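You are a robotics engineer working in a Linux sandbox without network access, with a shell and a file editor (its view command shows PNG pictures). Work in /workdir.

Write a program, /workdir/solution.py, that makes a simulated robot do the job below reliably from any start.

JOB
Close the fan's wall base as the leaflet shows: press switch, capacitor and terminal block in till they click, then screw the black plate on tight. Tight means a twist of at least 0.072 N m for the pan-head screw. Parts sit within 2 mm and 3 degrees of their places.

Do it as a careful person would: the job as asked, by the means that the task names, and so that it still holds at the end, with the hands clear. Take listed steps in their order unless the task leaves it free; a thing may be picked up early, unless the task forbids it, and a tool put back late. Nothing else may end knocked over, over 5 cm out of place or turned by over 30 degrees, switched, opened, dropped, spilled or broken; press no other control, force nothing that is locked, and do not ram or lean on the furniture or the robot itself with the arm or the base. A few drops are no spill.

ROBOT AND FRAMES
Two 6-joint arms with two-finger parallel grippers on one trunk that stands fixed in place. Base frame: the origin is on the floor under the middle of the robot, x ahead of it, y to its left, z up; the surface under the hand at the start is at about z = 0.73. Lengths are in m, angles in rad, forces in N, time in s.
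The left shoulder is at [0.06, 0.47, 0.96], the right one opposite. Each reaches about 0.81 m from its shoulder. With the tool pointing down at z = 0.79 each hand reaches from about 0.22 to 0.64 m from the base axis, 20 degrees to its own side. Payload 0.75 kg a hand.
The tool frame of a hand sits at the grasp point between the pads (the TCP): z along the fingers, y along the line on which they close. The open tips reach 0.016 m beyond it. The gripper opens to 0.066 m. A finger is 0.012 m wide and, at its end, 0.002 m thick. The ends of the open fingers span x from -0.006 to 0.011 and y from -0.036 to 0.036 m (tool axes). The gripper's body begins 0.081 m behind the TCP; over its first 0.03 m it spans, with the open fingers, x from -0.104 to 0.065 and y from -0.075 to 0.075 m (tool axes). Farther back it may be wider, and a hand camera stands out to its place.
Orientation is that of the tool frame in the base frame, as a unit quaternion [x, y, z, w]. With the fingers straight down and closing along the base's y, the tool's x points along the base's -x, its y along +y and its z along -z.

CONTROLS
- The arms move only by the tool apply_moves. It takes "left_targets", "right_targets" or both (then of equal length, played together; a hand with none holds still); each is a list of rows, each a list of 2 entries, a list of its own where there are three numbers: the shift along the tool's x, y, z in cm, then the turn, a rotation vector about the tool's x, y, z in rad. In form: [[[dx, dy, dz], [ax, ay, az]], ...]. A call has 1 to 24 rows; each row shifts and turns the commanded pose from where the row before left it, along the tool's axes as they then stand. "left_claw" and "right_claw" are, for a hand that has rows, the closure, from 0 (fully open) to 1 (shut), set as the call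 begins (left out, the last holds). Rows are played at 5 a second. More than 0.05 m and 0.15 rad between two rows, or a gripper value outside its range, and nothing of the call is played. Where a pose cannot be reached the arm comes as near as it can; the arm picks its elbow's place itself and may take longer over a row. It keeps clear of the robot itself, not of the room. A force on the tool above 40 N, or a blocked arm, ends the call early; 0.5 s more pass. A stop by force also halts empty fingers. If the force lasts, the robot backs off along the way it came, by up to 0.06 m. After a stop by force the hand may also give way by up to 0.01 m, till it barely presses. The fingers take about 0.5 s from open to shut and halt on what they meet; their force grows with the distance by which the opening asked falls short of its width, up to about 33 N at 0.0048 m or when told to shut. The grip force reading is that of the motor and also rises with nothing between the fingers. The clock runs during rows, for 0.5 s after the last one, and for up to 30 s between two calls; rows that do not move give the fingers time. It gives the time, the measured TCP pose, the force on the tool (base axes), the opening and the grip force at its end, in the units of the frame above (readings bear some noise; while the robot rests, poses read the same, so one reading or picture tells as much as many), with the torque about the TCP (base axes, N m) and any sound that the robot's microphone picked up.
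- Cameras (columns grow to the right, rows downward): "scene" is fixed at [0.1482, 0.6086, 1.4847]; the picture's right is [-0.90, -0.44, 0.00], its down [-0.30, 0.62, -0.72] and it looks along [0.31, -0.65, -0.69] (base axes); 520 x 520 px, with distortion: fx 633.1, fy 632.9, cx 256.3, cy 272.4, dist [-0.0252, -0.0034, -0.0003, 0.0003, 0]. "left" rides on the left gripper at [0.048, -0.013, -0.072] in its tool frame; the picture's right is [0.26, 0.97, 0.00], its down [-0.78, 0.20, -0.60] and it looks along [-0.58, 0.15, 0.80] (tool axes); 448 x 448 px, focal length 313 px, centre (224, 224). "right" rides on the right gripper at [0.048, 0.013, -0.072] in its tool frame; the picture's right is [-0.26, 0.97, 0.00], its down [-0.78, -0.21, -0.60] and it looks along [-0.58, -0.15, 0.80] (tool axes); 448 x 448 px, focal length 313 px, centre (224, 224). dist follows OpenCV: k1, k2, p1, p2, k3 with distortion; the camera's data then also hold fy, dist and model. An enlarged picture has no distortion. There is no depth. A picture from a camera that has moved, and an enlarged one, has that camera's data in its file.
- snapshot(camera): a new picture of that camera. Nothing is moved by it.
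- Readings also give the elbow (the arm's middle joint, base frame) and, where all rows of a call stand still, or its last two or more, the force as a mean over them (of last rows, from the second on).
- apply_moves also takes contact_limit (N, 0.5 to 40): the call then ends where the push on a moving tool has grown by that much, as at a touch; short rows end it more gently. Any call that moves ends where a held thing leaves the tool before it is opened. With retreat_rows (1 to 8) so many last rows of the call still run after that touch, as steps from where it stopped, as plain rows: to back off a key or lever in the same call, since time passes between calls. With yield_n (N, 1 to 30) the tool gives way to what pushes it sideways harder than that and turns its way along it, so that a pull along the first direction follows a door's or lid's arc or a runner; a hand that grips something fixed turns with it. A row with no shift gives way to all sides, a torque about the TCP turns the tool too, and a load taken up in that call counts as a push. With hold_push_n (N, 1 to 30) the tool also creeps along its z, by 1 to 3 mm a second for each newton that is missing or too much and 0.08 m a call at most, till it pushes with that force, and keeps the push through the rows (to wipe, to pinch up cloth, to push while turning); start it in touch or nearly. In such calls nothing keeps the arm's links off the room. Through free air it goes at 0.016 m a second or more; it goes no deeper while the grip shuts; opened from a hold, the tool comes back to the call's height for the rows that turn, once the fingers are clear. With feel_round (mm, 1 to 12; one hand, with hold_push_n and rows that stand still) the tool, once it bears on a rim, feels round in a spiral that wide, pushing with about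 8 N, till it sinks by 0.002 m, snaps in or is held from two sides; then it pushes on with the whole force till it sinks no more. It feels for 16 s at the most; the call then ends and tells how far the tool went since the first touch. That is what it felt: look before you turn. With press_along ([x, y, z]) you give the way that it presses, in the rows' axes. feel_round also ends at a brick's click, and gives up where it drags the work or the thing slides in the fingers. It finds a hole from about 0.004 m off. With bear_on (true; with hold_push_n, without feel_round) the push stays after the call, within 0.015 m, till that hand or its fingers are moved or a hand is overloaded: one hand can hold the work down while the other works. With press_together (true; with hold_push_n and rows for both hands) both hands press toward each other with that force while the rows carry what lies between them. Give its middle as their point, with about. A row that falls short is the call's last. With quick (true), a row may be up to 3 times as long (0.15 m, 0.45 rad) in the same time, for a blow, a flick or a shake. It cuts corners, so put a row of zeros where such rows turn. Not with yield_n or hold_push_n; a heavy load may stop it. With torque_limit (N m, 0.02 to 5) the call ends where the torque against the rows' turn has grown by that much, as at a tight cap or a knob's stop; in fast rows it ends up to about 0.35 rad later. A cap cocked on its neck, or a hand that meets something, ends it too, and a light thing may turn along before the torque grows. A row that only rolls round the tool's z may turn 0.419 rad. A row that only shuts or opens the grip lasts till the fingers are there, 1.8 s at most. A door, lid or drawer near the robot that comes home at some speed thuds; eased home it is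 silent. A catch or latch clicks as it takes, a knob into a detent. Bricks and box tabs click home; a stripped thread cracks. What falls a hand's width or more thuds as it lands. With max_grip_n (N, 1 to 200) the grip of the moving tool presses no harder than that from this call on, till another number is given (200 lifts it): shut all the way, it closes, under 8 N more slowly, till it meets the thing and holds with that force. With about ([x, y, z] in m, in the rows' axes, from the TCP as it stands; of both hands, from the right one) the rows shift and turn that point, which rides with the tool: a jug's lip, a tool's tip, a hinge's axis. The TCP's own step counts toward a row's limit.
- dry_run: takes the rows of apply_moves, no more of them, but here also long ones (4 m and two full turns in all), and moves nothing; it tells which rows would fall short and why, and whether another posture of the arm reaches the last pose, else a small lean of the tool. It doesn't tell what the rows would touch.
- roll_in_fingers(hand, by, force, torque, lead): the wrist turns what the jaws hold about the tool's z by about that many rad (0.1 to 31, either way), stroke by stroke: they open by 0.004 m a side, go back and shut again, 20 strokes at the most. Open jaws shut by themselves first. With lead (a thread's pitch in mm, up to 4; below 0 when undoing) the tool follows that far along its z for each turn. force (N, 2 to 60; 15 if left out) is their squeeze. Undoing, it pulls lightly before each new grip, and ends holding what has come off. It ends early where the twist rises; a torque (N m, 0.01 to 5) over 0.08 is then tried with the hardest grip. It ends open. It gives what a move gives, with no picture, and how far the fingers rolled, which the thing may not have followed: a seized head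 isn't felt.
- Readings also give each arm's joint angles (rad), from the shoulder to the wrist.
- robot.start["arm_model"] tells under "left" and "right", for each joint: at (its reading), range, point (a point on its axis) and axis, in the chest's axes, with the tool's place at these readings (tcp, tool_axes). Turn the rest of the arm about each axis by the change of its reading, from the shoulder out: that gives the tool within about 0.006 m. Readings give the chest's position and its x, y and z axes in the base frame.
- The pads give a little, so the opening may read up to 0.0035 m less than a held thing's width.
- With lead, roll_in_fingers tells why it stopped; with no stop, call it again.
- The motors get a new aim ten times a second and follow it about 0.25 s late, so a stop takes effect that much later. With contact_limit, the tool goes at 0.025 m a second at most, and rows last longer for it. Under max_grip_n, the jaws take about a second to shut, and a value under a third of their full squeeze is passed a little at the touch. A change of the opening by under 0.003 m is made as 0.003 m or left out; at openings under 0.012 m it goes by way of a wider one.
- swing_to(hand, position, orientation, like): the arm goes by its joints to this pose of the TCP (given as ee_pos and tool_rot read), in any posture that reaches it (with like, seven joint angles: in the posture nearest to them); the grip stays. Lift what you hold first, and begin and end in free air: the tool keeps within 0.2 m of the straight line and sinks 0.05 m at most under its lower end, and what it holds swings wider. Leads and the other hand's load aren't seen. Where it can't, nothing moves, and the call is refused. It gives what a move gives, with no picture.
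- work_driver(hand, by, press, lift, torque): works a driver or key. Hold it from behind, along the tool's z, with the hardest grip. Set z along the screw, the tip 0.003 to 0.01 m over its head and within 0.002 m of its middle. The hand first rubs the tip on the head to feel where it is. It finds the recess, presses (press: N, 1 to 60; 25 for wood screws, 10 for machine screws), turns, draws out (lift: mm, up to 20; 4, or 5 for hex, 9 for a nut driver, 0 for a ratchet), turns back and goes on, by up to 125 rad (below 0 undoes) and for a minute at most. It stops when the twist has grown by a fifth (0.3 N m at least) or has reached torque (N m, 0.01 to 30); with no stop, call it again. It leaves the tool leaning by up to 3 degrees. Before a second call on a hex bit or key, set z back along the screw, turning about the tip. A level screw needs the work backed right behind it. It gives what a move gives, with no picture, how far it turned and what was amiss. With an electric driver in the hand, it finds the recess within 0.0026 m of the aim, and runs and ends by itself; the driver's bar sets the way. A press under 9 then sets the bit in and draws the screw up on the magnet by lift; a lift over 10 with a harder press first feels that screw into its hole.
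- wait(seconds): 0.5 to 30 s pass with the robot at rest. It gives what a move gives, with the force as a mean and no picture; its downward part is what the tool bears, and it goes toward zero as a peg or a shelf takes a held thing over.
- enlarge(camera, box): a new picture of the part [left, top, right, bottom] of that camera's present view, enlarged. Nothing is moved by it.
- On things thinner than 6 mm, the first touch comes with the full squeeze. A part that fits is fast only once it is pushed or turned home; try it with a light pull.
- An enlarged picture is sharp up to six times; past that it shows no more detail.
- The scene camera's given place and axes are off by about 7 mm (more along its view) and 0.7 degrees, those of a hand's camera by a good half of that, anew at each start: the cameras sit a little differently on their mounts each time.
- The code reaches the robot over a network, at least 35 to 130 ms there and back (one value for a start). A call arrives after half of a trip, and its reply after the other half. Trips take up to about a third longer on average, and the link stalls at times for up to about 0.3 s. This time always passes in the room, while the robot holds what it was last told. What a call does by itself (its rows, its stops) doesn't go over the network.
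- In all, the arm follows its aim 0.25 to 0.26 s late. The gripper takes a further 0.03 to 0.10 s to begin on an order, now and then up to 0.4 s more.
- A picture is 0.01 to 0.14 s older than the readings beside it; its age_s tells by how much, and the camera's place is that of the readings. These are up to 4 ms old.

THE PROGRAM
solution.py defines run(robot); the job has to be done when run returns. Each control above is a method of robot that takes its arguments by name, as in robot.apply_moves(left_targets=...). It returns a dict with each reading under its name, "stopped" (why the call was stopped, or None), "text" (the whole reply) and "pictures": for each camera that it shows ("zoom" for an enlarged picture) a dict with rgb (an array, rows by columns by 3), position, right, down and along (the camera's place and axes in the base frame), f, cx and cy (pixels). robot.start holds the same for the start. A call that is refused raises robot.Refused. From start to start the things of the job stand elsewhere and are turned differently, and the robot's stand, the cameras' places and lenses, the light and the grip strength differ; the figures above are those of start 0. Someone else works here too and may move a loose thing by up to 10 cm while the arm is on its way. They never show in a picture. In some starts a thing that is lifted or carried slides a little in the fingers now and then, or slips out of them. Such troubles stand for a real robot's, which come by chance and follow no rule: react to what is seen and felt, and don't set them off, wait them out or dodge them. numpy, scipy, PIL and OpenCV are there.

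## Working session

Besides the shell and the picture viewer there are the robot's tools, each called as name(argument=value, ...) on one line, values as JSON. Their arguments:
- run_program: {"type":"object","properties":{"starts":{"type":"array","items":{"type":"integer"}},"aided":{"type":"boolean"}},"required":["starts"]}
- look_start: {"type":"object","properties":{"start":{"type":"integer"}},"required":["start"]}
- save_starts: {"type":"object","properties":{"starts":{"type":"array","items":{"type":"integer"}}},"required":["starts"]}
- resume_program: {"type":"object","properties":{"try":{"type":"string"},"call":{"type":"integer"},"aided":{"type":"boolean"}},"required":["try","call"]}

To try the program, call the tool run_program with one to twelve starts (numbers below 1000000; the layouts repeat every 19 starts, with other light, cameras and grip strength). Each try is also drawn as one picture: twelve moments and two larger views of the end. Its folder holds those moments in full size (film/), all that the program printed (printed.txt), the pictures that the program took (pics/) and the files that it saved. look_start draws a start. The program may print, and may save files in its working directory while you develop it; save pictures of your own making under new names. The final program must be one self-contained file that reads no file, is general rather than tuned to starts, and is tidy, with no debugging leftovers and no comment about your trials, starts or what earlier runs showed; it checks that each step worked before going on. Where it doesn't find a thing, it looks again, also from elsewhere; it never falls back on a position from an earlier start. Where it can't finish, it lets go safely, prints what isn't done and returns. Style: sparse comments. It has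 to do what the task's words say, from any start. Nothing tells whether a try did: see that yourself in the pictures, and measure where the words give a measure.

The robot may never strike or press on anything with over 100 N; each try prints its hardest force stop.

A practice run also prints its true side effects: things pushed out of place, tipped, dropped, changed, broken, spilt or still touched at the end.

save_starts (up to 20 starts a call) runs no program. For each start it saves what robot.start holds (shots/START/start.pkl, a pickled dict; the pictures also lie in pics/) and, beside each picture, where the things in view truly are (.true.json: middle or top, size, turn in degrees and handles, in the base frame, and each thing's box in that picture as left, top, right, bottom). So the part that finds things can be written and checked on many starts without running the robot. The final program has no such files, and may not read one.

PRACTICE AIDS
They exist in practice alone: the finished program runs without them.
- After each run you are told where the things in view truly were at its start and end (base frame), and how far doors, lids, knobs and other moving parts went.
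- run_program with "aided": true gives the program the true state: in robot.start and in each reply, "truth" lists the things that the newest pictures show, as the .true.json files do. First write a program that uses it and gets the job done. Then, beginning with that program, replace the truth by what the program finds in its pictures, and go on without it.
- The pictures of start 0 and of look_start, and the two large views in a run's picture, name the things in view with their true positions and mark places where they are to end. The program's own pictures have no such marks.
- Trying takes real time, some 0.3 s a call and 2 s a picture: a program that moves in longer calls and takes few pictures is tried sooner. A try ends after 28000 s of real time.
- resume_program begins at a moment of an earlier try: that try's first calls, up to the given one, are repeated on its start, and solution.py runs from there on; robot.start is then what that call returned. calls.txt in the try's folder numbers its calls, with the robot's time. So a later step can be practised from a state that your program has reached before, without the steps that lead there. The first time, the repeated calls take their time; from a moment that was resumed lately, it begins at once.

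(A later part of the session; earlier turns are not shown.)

```bash
cd /workdir; wc -l lib/*; cat lib/h_hand.py
```

```text
   122 lib/a_geom.py
   154 lib/b_arm.py
   302 lib/c_vision.py
    67 lib/d_things.py
   169 lib/d_types.py
    76 lib/e_world.py
   352 lib/f_rig.py
   191 lib/g_bench.py
   201 lib/h_hand.py
   198 lib/i_plate.py
   229 lib/i_screws.py
   236 lib/j_job.py
    69 lib/z_dev.py
  2366 total
# Picking up and putting down

OPENING = 9 * MM


class Hand:
    """Handles the small things with the left arm."""

    def __init__(self, bench):
        self.bench, self.rig, self.arm = bench, bench.rig, bench.rig.left
        self.thing = self.hold = None
        self.misses = []

    def ease(self, tools, widths, give, among=True):
        """How easy these grips are, if the fingers may stay higher by some give: 1 at best, below 0 where one cannot be had."""
        ease = np.full(len(tools), -1.0)
        k = np.nonzero(among & (tools[:, 2, 2] < -0.55))[0]
        slack = np.minimum(self.arm.slack(tools[k]), self.arm.slack(moved(tools[k], Z * 0.045))) - 0.03
        for width in np.unique(widths[k[slack > 0]]):
            chosen = (slack > 0) & (widths[k] == width)
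            T = tools[k[chosen]]
            ends, rest = self.rig.world.rooms(T, width + OPENING)
            wider = self.rig.world.above(carry(T, finger_points(width + OPENING + 5 * MM)[0]), False).min(1)
            margins = slack[chosen] / 0.15, (ends + give) / (2.5 * MM - 0.7 * give), (rest - 3 * MM) / (8 * MM)
            least = np.minimum(np.min(margins, 0), 1)
            ease[k[chosen]] = least * np.where(least > 0, (1 - 0.3 * (wider < -give)) * (0.85 - 0.15 * T[:, 2, 2]), 1)
        for miss in self.misses:
            alike = (norm(tools[:, :3, 3] - miss[:3, 3]) < 0.015) & ((tools[:, :3, :3] * miss[:3, :3]).sum((1, 2)) > 2.9)
            ease[alike & (ease > 0)] *= 0.3
        return ease

    def ease_at(self, kind, pose, among=True):
        """The ease of each of a kind's own grips on a thing at a pose."""
        off_centre = norm(carry(kind.grips, TIP[None] - BITE * Z)[:, 0]) * (kind is not SCREW)
        return self.ease(pose @ kind.grips, kind.widths, kind.give, among) * (1 - off_centre / 0.06)

    def pinch(self, thing):
        """A rough grip from whatever side is free, good enough to move a thing elsewhere; its width and its ease."""
        corners = carry(thing.pose, thing.kind.corners) - thing.place
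        height = max(corners[:, 2].max() - 8 * MM, -MM)
        corners, grips = corners[corners[:, 2] > height - 5 * MM], []
        for a in np.arange(0, 180, 10) * DEG:
            span, aside = corners @ heading(a), 0.3 * thing.kind.reach * heading(a + np.pi / 2)
            middle = thing.place + heading(a) * (span.max() + span.min()) / 2 + Z * height
            grips += grips_round(heading(a), Z, np.ptp(span), [middle, middle + aside, middle - aside])
        tools, widths = (np.array(column) for column in zip(*grips))
        ease = self.ease(tools, widths, thing.kind.give, widths < WIDEST - OPENING)
        k = np.argmax(ease * widths.min() / widths * np.tile(np.repeat([1, 0.7, 0.7], 144), 18))
        return inv(thing.pose) @ tools[k], widths[k], ease[k]

    def clearings(self):
        """Some free, level places where a thing can be put down and taken anew."""
        world = self.rig.world
        spots = np.array([(x, y, 0) for x in np.arange(0.3, 0.62, 0.02) for y in np.arange(0.12, 0.44, 0.02)])
        rings = spots[:, None] + np.vstack([drum(r, (0,), n=20) for r in (0, 8, 17, 27)])
        levels = world.level(rings, world.wide)
        spots[:, 2] = levels[:, 0]
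        board = carry(inv(self.rig.board), spots) / MM
        safe = np.where(spots[:, 2] > TABLE + MM, board[:, 1] < 370, spots[:, 1] < self.bench.home[1, 3] + 0.5)
        spots = spots[(np.ptp(world.level(rings), axis=1) < MM) & (levels.max(1) < spots[:, 2] + MM) & (spots[:, 2] < TABLE + 0.012) & safe]
        crowd = np.maximum(0, world.level(spots[:, None] + np.vstack([drum(r, (0,)) for r in (45, 70, 110)]), world.wide) - spots[:, 2:])
        chosen = []
        for spot in spots[np.argsort(crowd.mean(1) + 0.03 * norm(spots - (0.45, 0.25, TABLE)))]:
            if len(chosen) < 3 and all(norm(spot - other) > 0.07 for other in chosen):
                chosen.append(spot)
        return chosen

    def plan(self, thing, goals, content):
        """The thing's pose, a grip on it, and where to put it on the way to a goal; None for the goal itself."""
        kind = thing.kind
        poses = [thing.pose @ spin for spin in (kind.spins if kind is SCREW and abs(thing.pose[2, 2]) > 0.9 else kind.spins[:1])]
        eases = np.array([self.ease_at(kind, pose) for pose in poses])
        here, spin = eases.max(0), eases.argmax(0)
        last = np.max([self.ease_at(kind, goal, kind.fitting) for goal in goals], 0)
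        options = [(np.minimum(here, last), None)]
        if options[0][0].max() < content:
            stages = []
            for spot, (release, rest), yaw in itertools.product(self.clearings(), kind.rests, np.arange(0, 360, 20) * DEG):
                put, lying = (moved(turn(Z * yaw) @ T, spot - Z * carry(T, kind.corners)[:, 2].min()) for T in (release, rest))
                stages += [(put @ s, lying @ s) for s in (kind.spins if kind is not SCREW else kind.spins[:1])]
            takes = [self.ease_at(kind, lying, last > 0) for _, lying in stages]
            onward = np.array([np.minimum(take, last).max() for take in takes])
            for (put, _), value in zip(stages, onward):
                if value > 0:
                    options.append((0.5 * np.minimum(np.minimum(here, self.ease_at(kind, put, here > 0)), value), put))
            if max(value.max() for value, _ in options) <= 0:
                options += [(0.2 * np.minimum(here, self.ease_at(kind, put, here > 0)), put) for put, _ in stages]
        values, put = max(options, key=lambda option: option[0].max())
        k = values.argmax()
        log("plan", kind.name, "direct %.2f chosen %.2f here %.2f last %.2f" % (options[0][0].max(), values[k], here.max(), last.max()),  # dbg
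            "lean %.0f" % (np.arccos(-(poses[spin[k]] @ kind.grips[k])[2, 2]) / DEG), None if put is None else twist(put))  # dbg
        if values[k] <= 0:
            raise Trouble(f"the {kind.name} cannot be gripped where it lies")
        return poses[spin[k]], k, put

    def pick(self, thing, pose, k):
        rig, arm, kind = self.rig, self.arm, thing.kind
        grip, width = kind.grips[k], kind.widths[k]
        rig.travel(arm, moved(pose @ grip, Z * 0.045), gap=width + OPENING)
        rig.glide(arm, moved(pose @ grip, Z * (kind.reach + 0.006)), pace=10 * MM, rest=1)
        shot = Shot(self.rig, arm)
        spread = spread_along(pose, np.eye(4), (2 * MM, 2 * MM, 0.8 * MM, 0.01, 0.01, 0.03))
        seen, _, share = kind.refine([shot.zoom(pose[:3, 3], 1.5 * kind.size)], pose, spread, 4 * MM)
        keep(rig, shot, "pregrasp", kind=kind.name, pose=seen)  # dbg
        log("pregrasp", (seen - pose)[:3, 3] * 1000, "share %.2f" % share)  # dbg
        if share < 0.35:
            raise Trouble(f"the {kind.name} is not where it was")
        tool = moved(pose @ grip, (seen - pose)[:3, 3] * (1, 1, 0))
        tool = moved(tool, Z * np.clip(0.3 * MM - rig.world.rooms(tool[None], width + OPENING)[0][0], 0, kind.give + MM))
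        self.misses.append(tool)
        if rig.lower(arm, carry(tool, TIP)) > (1.7 if kind is SCREW else 3) * MM:
            raise Trouble(f"the fingers do not get round the {kind.name}")
        rig.jaws(arm, 0.0)
        log("grip %.1f of %.1f" % (arm.gap / MM, width / MM), (carry(arm.pose(), TIP) - carry(tool, TIP)) * 1000)  # dbg
        if not width - 4 * MM < arm.gap < width + 3 * MM:
            raise Trouble(f"the fingers did not close on the {kind.name}")
        self.thing, self.hold = thing, inv(arm.pose()) @ moved(pose, (seen - pose)[:3, 3])
        self.hold[1, 3] = inv(grip)[1, 3]
        self.bench.loose.remove(thing)
        self.bench.chart()
        rig.rise(arm)
        self.check_hold()
        self.misses.pop()

    def check_hold(self):
        """Measure how the thing sits in the fingers."""
        arm, kind = self.arm, self.thing.kind
        shot = Shot(self.rig, arm)
        pose = shot.tool @ self.hold
        view = shot.zoom(pose[:3, 3], 1.3 * kind.size)
        spread = spread_along(pose, shot.tool, (2 * MM, 0.4 * MM, 2 * MM, 0.03, 0.1, 0.04))
        seen, _, share = kind.refine([view], pose, spread, 4 * MM)
        if share < 0.6:
            log("hold doubtful %.2f" % share)  # dbg
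            seen, share = max((seen, share), kind.search_in_fingers([view], pose, shot.tool, spread), key=lambda result: result[1])
        keep(self.rig, shot, "hold", kind=kind.name, pose=seen)  # dbg
        log("hold", twist(inv(shot.tool) @ seen @ inv(self.hold))[3:] / DEG, ((inv(shot.tool) @ seen) - self.hold)[:3, 3] * 1000, "share %.2f gap %.1f" % (share, arm.gap / MM))  # dbg
        if share < 0.35 or arm.gap < 3 * MM:
            raise Trouble(f"the {kind.name} has slipped")
        self.hold = inv(shot.tool) @ seen
        arm.held = carry(self.hold, kind.corners)

    def bring(self, pose, rise):
        """Carry the thing to some height over a pose, and look at it there."""
        self.rig.travel(self.arm, moved(pose, Z * max(rise + 0.015, 0.045)) @ inv(self.hold))
        self.rig.glide(self.arm, moved(pose, Z * rise) @ inv(self.hold), pace=10 * MM, rest=1)
        self.check_hold()
        tool = pose @ inv(self.hold)
        ends, rest = self.rig.world.rooms(tool[None], self.arm.gap)
        log("bring slack %.2f ends %.1f rest %.1f" % (self.arm.slack(tool), ends[0] / MM, rest[0] / MM))  # dbg
        if self.arm.slack(tool) < 0 or ends[0] < -4 * MM or rest[0] < -2 * MM:
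            raise Trouble(f"the {self.thing.kind.name} has shifted in the fingers")

    def let_go(self):
        rig, arm = self.rig, self.arm
        pose = arm.pose() @ self.hold
        rig.jaws(arm, arm.gap + OPENING)
        thing, self.thing, arm.held = self.thing, None, None
        thing.pose = pose
        rig.rise(arm, pace=8 * MM)
        return thing

    def put_down(self, pose):
        self.bring(pose, 0.012)
        self.rig.glide(self.arm, moved(pose, Z * 0.008) @ inv(self.hold))
        self.rig.lower(self.arm, pose[:3, 3], self.hold[:3, 3], 1.5 * MM)
        self.bench.loose.insert(0, self.let_go())
        self.bench.chart()

    def get_free(self):
        """After a mishap: lay down what is still held, or note where it was lost."""
        rig, arm = self.rig, self.arm
        if self.thing is None:
            return
        self.bench.lost = carry(arm.pose(), TIP)
        if arm.gap > 3 * MM:
            rig.rise(arm)
            for spot, yaw in itertools.product(self.clearings(), np.array([0, 30, -30, 60, -60, 90, -90]) * DEG):
                tool = turn(Z * yaw) @ arm.pose()
                solid = carry(tool, np.vstack([carry(self.hold, self.thing.kind.corners), finger_points(arm.gap)[0], BODY]))
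                tool = moved(tool, spot + Z * MM - np.r_[carry(tool, TIP)[:2], solid[:, 2].min()])
                if min(arm.slack(tool), arm.slack(moved(tool, Z * 0.045))) > 0 and rig.world.room(tool[None], arm.gap)[0] > -5 * MM:
                    rig.travel(arm, moved(tool, Z * 0.045))
                    rig.glide(arm, tool, pace=6 * MM, free=False)
                    self.bench.loose.insert(0, self.let_go())
                    return
        self.forget()

    def forget(self):
        self.thing = self.arm.held = None

    def fetch(self, kind, goals):
        """Take up a thing of a kind in a grip that lets it be fitted at one of the goals."""
        for content in (0.5, 0.15, 0.02, 0.02, 0.02):
            thing = self.bench.find(kind)
            pose, k, put = self.plan(thing, goals(), content)
            self.pick(thing, pose, k)
            if put is None:
                return max(goals(), key=lambda goal: self.ease_at(kind, goal, np.arange(len(kind.grips)) == k)[k])
            self.put_down(put)
        raise Trouble(f"the {kind.name} cannot be turned upright")
```

```bash
cd /workdir; cat lib/j_job.py; cat tmp/dv.py tmp/full.py; cat lib/z_dev.py
```

```text
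# The job

WORKPLACE = np.array([0.40, 0.04])
NEAREST = 0.205


class Job:
    def __init__(self, robot):
        self.robot, self.bench = robot, Bench(robot)
        self.rig, self.hand, self.plate = self.bench.rig, Hand(self.bench), Plate(self.bench)
        self.screws, self.begun = Screws(self.bench, self.hand), set()

    def get_ready(self):
        """Calibrate both hands' cameras and both arms on the housing."""
        rig, bench = self.rig, self.bench
        for arm in rig.arms:
            rig.swing(arm, arm.joints(parking(arm)))
        bench.chart()
        for arm in (rig.right, rig.left):
            picture, s = self.robot.start["pictures"][arm.side], arm.sign
            for side in (Z, (-0.5, 0, 1), (0, -0.5 * s, 1)):
                if arm.lens_found or rig.find_lens(arm, picture):
                    break
                rig.look(arm, carry(rig.housing, Z * 0.05), 0.25, side=side)
                picture = self.robot.snapshot(camera=arm.side)["pictures"][arm.side]
            looks = ((0.36, Z, None), (0.27, Z, s * 1.57), (0.24, (-0.5, 0, 1), 0), (0.24, (0, -0.5 * s, 1), -s * 1.57),
                     (0.22, (-0.5, -0.5 * s, 1), 3.14), (0.2, Z, None))
            if sum(bench.view_housing(arm, distance, side=side, roll=roll) for distance, side, roll in looks) < 4:
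                raise Trouble(f"the {arm.side} camera does not find the housing")
            rig.park(arm)
        bench.home = rig.board

    def drag(self, grips, gap, stops):
        """Slide the board by one of these grips on the housing, so that the housing passes through the stops."""
        rig, arm = self.rig, self.rig.right
        places = [rig.housing] + stops
        joints = np.array([arm.solve(place @ grips) for place in places])
        slack = np.min([arm.slack(moved(place @ grips, Z * rise)) for place in places for rise in (0, 0.05)], 0)
        ease = np.minimum(slack, 0.2) + 0.2 * grips[:, 2, 2] ** 2
        room = np.minimum(rig.world.room(places[0] @ grips, gap), rig.world.rooms(places[-1] @ grips, gap)[1])
        ease[(slack < 0.02) | (room < MM) | ~(abs(np.diff(joints, axis=0)).max((0, 2)) < 1.5)] = -1
        if ease.max() < 0:
            raise Trouble("the housing cannot be gripped")
        grip = grips[ease.argmax()]
        log("drag", ease.max(), np.arccos(-grip[2, 2]) / DEG)  # dbg
        rig.travel(arm, moved(rig.housing @ grip, Z * 0.05), gap=gap, rest=1)
        if not self.bench.glance(arm):
            raise Trouble("the housing is not where it was")
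        before = rig.housing
        rig.glide(arm, moved(before @ grip, Z * 0.035))
        rig.glide(arm, before @ grip, pace=8 * MM)
        rig.jaws(arm, 0.0)
        hold = inv(before) @ arm.pose()
        log("gap", arm.gap)  # dbg
        try:
            for place in stops:
                goal = moved(place @ hold, -Z * MM)
                rig.glide(arm, goal, pace=7 * MM, free=False)
                log("  short", twist(inv(place) @ arm.pose() @ inv(hold)) * 1000)  # dbg
                for _ in range(4):
                    miss = (goal - arm.pose())[:3, 3] * (1, 1, 0)
                    step = unit(miss) * min(norm(miss), 0.009)
                    if norm(miss) < 6 * MM or arm.slack(moved(arm.chain(arm.command)[2], step)) < 0.02:
                        break
                    reply = rig.shift(arm, step, 3, free=False)
                    log("  then", twist(inv(place) @ arm.pose() @ inv(hold)) * 1000, reply["right_contact_force"])  # dbg
            rig.lean_on(arm, 0 * Z)
        finally:
            place = arm.pose() @ inv(hold)
            rig.places += np.r_[place[:2, 3], yaw_of(place)] - rig.places[HOUSING]
            rig.unsettle(5 * MM, 0.08, MM)
            if self.bench.plate is not None:
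                self.bench.plate = rig.housing @ inv(before) @ self.bench.plate
            self.bench.chart()
        rig.jaws(arm, gap)
        rig.rise(arm)
        self.bench.find_housing(arm, 2)

    def bring_near(self):
        """Slide the board to where both arms reach the housing from above."""
        rig = self.rig
        self.plate.locate()
        for _ in range(3):
            x, y = rig.housing[:2, 3]
            least = NEAREST + x - carry(self.bench.plate, LID[0])[:, 0].min()
            goal = flat_frame(max(WORKPLACE[0], least), WORKPLACE[1])
            off = twist(inv(goal) @ rig.housing)
            log("off workplace", off * 1000)  # dbg
            if norm(off[:2]) < 0.022 and abs(off[5]) < 8 * DEG:
                rig.park(rig.right)
                return self.bench.find_housing(rig.left, 2)
            stops = [flat_frame(max(WORKPLACE[0] - 0.025, least), y), flat_frame(goal[0, 3], y)] * int(abs(off[1]) > 0.04)
            self.drag(grips_across((-54.8, -15, 34), 9.5 * DEG), 0.022, stops + [goal])
        raise Trouble("the board does not slide to its place")

    def put_back(self):
        """Slide the board back to where it was, a little short so as not to touch what stands behind it."""
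        rig, home = self.rig, moved(self.bench.home, -X * 0.012)
        rig.park(rig.left)
        self.bench.find_housing(rig.right)
        for _ in range(4):
            ends = np.outer((-0.3, 0.3), Y)
            log("off home", (carry(rig.housing, ends) - carry(home, ends)) * 1000)  # dbg
            if norm(carry(rig.housing, ends) - carry(home, ends)).max() < 0.022:
                return
            stops = [flat_frame(min(rig.housing[0, 3], home[0, 3]), home[1, 3], yaw_of(home)), home]
            self.drag(np.vstack([grips_across((0, 10, 65), across) for across in (0, np.pi / 2)]), WIDEST, stops)
        raise Trouble("the board does not slide back")

    def set_in(self, kind):
        """Put a part into its seat."""
        rig, hand, arm = self.rig, self.hand, self.rig.left
        goal = hand.fetch(kind, lambda: [moved(rig.housing @ kind.seat @ spin, Z * 3 * MM) for spin in kind.spins])
        seat, rise = inv(rig.housing) @ goal, 13 * MM - kind.corners[:, 2].min() - kind.half[2]
        for _ in range(3):
            rig.travel(arm, moved(rig.housing @ seat, Z * 0.05) @ inv(hand.hold), rest=2)
            self.bench.glance(arm)
            goal = rig.housing @ seat
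            hand.bring(goal, rise)
            rig.glide(arm, moved(goal, Z * (rise - 3 * MM)) @ inv(hand.hold))
            foot = carry(hand.hold, -Z * kind.half[2])
            for height in np.arange(rise - 4 * MM, 3 * MM, -5 * MM):
                rig.settle(arm, carry(goal, Z * (height - kind.half[2])), foot, 0.8 * MM, 3)
                log("down", carry(inv(rig.housing), carry(arm.pose(), foot)) * 1000)  # dbg
            start = arm.q
            rig.lean_on(arm, np.outer((4, 8, 12), -Z), foot, start)
            for sideways, highest in ((2.5, 4), (4, 4.5), (None, 6.8)):
                log("lean", carry(inv(rig.housing), carry(arm.pose(), foot)) * 1000)  # dbg
                if carry(arm.pose(), foot)[2] < TABLE + (SEAT_FLOOR + highest) * MM:
                    rig.lean_on(arm, -Z * 0.5, foot)
                    return hand.let_go()
                if sideways:
                    rig.wiggle(arm, 11, foot, start, sideways)
            rig.rise(arm, 0.03, 5 * MM)
        raise Trouble(f"the {kind.name} does not go into its seat")

    def press_home(self, kind):
        """Press on a part with the shut fingers, harder and harder, till it clicks."""
        rig, arm = self.rig, self.rig.left
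        top = carry(rig.housing @ kind.seat, Z * kind.corners[:, 2].max())
        tools = np.array([frame(top, leaning(toward, lean, roll)) @ frame(-TIP) for toward in np.arange(0, 360, 15) * DEG
                          for lean in np.arange(0, 36, 5) * DEG for roll in (0, np.pi)])
        slack = np.minimum(arm.slack(tools), arm.slack(moved(tools, Z * 0.03)))
        tool = tools[np.argmax(np.minimum(slack, 0.3) - 0.5 * np.arccos(-tools[:, 2, 2]))]
        rig.travel(arm, moved(tool, Z * 0.03), gap=0.0)
        rig.glide(arm, moved(tool, Z * 0.012), pace=8 * MM)
        rig.lower(arm, top + Z * 6 * MM)
        start = arm.joints(moved(arm.pose(), -Z * 5 * MM))
        for force in range(4, 52, 4):
            reply = rig.lean_on(arm, -Z * force, start=start, rows=2)
            height = (carry(arm.pose(), TIP) - top)[2]
            log("press", force, (carry(arm.pose(), TIP) - top) * 1000, reply["left_contact_force"])  # dbg
            if rig.clicked or force > 12 and abs(height) > 6 * MM:
                break
        rig.lean_on(arm, -Z * 0.5)
        rig.rise(arm)

    def fit_part(self, kind):
        self.rig.clicked = False
        thing = self.set_in(kind)
        try:
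            if not self.rig.clicked:
                self.press_home(kind)
        finally:
            if self.rig.clicked:
                self.bench.fitted.append(Thing(kind, kind.seat))
            else:
                self.bench.loose.insert(0, thing)
            self.bench.chart()
        if not self.rig.clicked:
            raise Trouble(f"the {kind.name} does not click home")

    def fasten(self, boss):
        """Put a screw in and tighten it, going on from where an earlier attempt got to."""
        again = boss in self.begun
        self.begun.add(boss)
        if not (again and self.screws.is_in(boss)):
            if again and boss == BOSSES[0] and not self.plate.lies_in():
                self.plate.lay_on()
            self.screws.insert(boss)
        self.screws.tighten(boss)

    def regroup(self):
        """After a mishap: free both hands and bring them clear."""
        rig = self.rig
        for handler in (self.plate, self.hand):
            arm = handler.arm
            try:
                handler.get_free()
            except Trouble:
                handler.forget()
            if arm.squeezing:
                rig.jaws(arm, arm.gap + OPENING)
            if arm.pose()[2, 3] < TABLE + 0.12:
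                rig.rise(arm)
            rig.reset(arm)
            self.bench.chart()
            rig.park(arm)

    def steps(self):
        """The steps of the job: a name, what to do, and the hand that looks at the housing before another attempt."""
        rig, bench = self.rig, self.bench
        yield "calibrating", self.get_ready, None
        yield "bringing the board near", self.bring_near, rig.right
        yield "finding the parts", lambda: bench.survey(lambda looks: looks >= 6 and all(map(bench.first, PARTS))), rig.left
        for kind in PARTS:
            yield f"pressing in the {kind.name}", lambda: bench.has_fitted(kind) or self.fit_part(kind), rig.left
        yield "laying the plate on", self.plate.lay_on, None
        for i, boss in enumerate(BOSSES):
            yield f"fastening screw {i + 1}", lambda: self.fasten(boss), rig.left
        yield "putting the board back", self.put_back, None

    def attempt(self, name, step, looker):
        """Do a step, starting it anew after a mishap. Tells whether it worked."""
        for again in range(8):
            try:
                if again:
                    self.regroup()
                    if looker:
                        self.bench.find_housing(looker)
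                step()
                return True
            except (Trouble, self.robot.Refused, ArithmeticError, LookupError, ValueError, cv2.error) as trouble:
                print(f"{name}: {trouble}")
                log("TROUBLE", name, ":", trouble, "call", SPY[0].n, "" if isinstance(trouble, Trouble) else __import__("traceback").format_exc())  # dbg
        return False


def run(robot):
    job = Job(robot)
    steps = job.steps()
    for name, step, looker in steps:
        if not job.attempt(name, step, looker):
            print("Not done:", ", ".join([name] + [later for later, _, _ in steps]))
            break
    job.attempt("clearing the hands", job.regroup, None)
IMS=[]
def peek(rig,P,tag,r=0.02,move=None,arm=None,d=(0.17,0.21,0.25,0.3)):
    arm=arm or rig.right
    if move is not None:
        for dist in d:
            try: rig.look(arm,P,dist,side=move); break
            except Trouble: pass
    s=Shot(rig,arm); v=s.zoom(P,r); keep(rig,s,tag)
    im=overlay(v,k=1); im=(255*(im/255.)**.7).astype(np.uint8); cv2.putText(im,tag,(5,20),0,.7,(255,0,0),2); IMS.append(im); return s
def truth(rig,near=None):
    for t in SPY[0].truth or []:
        if 'screw' in str(t.get('name')) and 'driver' not in str(t.get('name')): log('   truth',t)
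def run(robot):
    LOGF[0]=open('out.txt','w'); robot=Spy(robot); job=restore(robot) if STATE else Job(robot)
    try: main(robot,job,job.rig)
    except Exception:
        import traceback; log(traceback.format_exc())
    finally:
        if IMS: sheet('sheet.png',IMS,3 if len(IMS)<10 else 4)
        pickle.dump(KEPT,open('log.pkl','wb')); log('end',robot.n,robot.time)
UNTIL = None
def brief():
    T = SPY[0].truth or []
    return '; '.join('%s %s y%d t%d' % (t['name'].split()[-1], np.round(np.array(t.get('centre', t.get('top', (0, 0, 0)))) * 1000).astype(int).tolist(), t.get('yaw', 0), t.get('tilt', 0)) for t in T if any(k in t['name'] for k in ('head screw', 'switch', 'capac', 'terminal', 'plate', 'housing', 'base')))
def main(robot, job, rig):
    VERBOSE[0] = True
    first = getattr(job, 'step_no', 0)
    for i, (name, step, looker) in enumerate(job.steps()):
        if i < first: continue
        t0 = time.process_time()
        log('=== STEP', i, name, 'call', robot.n, 'time', robot.time)
        ok = job.attempt(name, step, looker)
        log('=== DONE' if ok else '=== FAILED', i, name, 'cpu %.0f' % (time.process_time() - t0), brief())
        if not ok: break
        job.step_no = i + 1
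        save(job, 's%02d' % (i + 1))
        pickle.dump(KEPT, open('log%02d.pkl' % i, 'wb')); KEPT.clear()
        if UNTIL is not None and i >= UNTIL: return
    job.attempt("clearing the hands", job.regroup, None)
    log('twists', job.screws.twists)
import os, pickle, sys, time
np.set_printoptions(suppress=True, linewidth=200, precision=2)
LOGF = [None]
def log(*a):
    print(*[round(float(x), 3) if isinstance(x, (float, np.floating)) else x for x in a], file=LOGF[0] or sys.stdout, flush=True)
def overlay(view, points=(), k=1.5, im=None, col=(255, 0, 0)):
    if im is None: im = cv2.resize(np.clip(view.rgb, 0, 255).astype(np.uint8), None, fx=k, fy=k, interpolation=cv2.INTER_CUBIC)
    if len(points):
        for u, v in (view.project(points) + .5) * k - .5:
            if 0 <= u < im.shape[1] - 1 and 0 <= v < im.shape[0] - 1: cv2.circle(im, (int(u * 8), int(v * 8)), 9, col, -1, cv2.LINE_AA, 3)
    return im
def sheet(name, ims, cols=4):
    ims = list(ims)
    while len(ims) % cols: ims.append(ims[0] * 0)
    cv2.imwrite(name, np.vstack([np.hstack(ims[i:i + cols]) for i in range(0, len(ims), cols)])[..., ::-1])
KEPT = []; TRUTH = {}
import collections; DBG = collections.deque(maxlen=int(os.environ.get("NDBG", 0)))
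def keep(rig, s, tag, **more):
    KEPT.append(dict(tag=tag, side=s.arm.side, q=s.q, gap=s.gap, tool=s.tool, places=rig.places.copy(), mount=s.arm.mount, errors=s.arm.errors,
        views=[dict(rgb=np.clip(v.rgb * s.arm.white + .5, 0, 255).astype(np.uint8), f=v.f, cx=v.centre[0] + .5, cy=v.centre[1] + .5, pose=v.pose) for v in s.views], truth=SPY[0].truth if SPY[0] else None, white=s.arm.white, **more))
SPY = [None]
class Spy:
    """Wraps the robot: counts calls, remembers the truth, logs sounds and stops."""
    def __init__(self, robot):
        self.robot, self.start, self.Refused, self.n, self.truth, self.time = robot, robot.start, robot.Refused, 0, robot.start.get('truth'), 0; SPY[0] = self
    def __getattr__(self, name):
        def call(**k):
            self.n += 1; r = getattr(self.robot, name)(**k)
            if r.get('truth'): self.truth = r['truth']
            self.time = r.get('time', self.time); self.last = r
            extra = [l for l in r['text'].splitlines() if l.strip() and not l.startswith(('left_', 'right_', 'time', 'chest', 'truth', 'left joints', 'right joints')) and name not in ('snapshot', 'enlarge')]
            extra = [l for l in extra if not l.startswith('stops so far')]
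            if extra and VERBOSE[0]: log('  [%d %s t=%.0f]' % (self.n, name, self.time), ' / '.join(extra)[:400])
            return r
        return call
VERBOSE = [True]
def save(job, name):
    import io
    class P(pickle.Pickler):
        def persistent_id(self, o):
            if isinstance(o, Spy): return 'robot'
            if isinstance(o, World): return 'world'
            if isinstance(o, Kind): return o.name
            if isinstance(o, View): return 'view'
            if isinstance(o, type) and o.__name__ in globals() and o is globals()[o.__name__] and o.__module__ not in ('numpy', 'builtins'): return 'class ' + o.__name__
    f = io.BytesIO(); P(f).dump(job); open(name + '.ck', 'wb').write(f.getvalue()); log('checkpoint', name, 'call', SPY[0].n, 'time', SPY[0].time)
def restore(robot):
    import io, base64
    class U(pickle.Unpickler):
        def persistent_load(self, k):
            if k.startswith('class '): return globals()[k[6:]]
            return {'robot': robot, 'world': None, 'view': None, **{o.name: o for o in globals().values() if isinstance(o, Kind)}}[k]
    job = U(io.BytesIO(base64.b64decode(STATE))).load()
    for shot, *_ in job.rig.sightings: shot.views = []
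    job.rig.stale = False
    for arm in job.rig.arms:
        if not hasattr(arm, 'drift'): arm.drift = np.zeros(6); arm.squeezing = False
    job.bench.refuted = getattr(job.bench, 'refuted', [])
    job.bench.chart(); return job
def keep_view(view, tag, points=(), **more):
    KEPT.append(dict(tag=tag, views=[dict(rgb=np.clip(view.rgb + .5, 0, 255).astype(np.uint8), f=view.f, cx=view.centre[0] + .5, cy=view.centre[1] + .5, pose=view.pose)], points=points, white=1.0, call=SPY[0].n if SPY[0] else 0, **more))
def screw_truth(pose):
    T = [t for t in SPY[0].truth or [] if t['name'] == 'pan-head screw' and norm(np.array(t['centre']) - pose[:3, 3]) < .025]
    return [(t['centre'][2], t['yaw'], t['tilt']) for t in T]
def near_truth(pose):
    T = [(norm(np.array(t['centre']) - pose[:3, 3]), t) for t in (SPY[0].truth if SPY[0] else None) or [] if any(k in t['name'] for k in ('head screw', 'switch', 'capac', 'terminal'))]
    if not T: return ''
    d, t = min(T, key=lambda a: a[0])
    return '<%s %.0fmm tilt %d>' % (t['name'].split()[-1], d / MM, t['tilt']) if d < .025 else '<nothing>'
```

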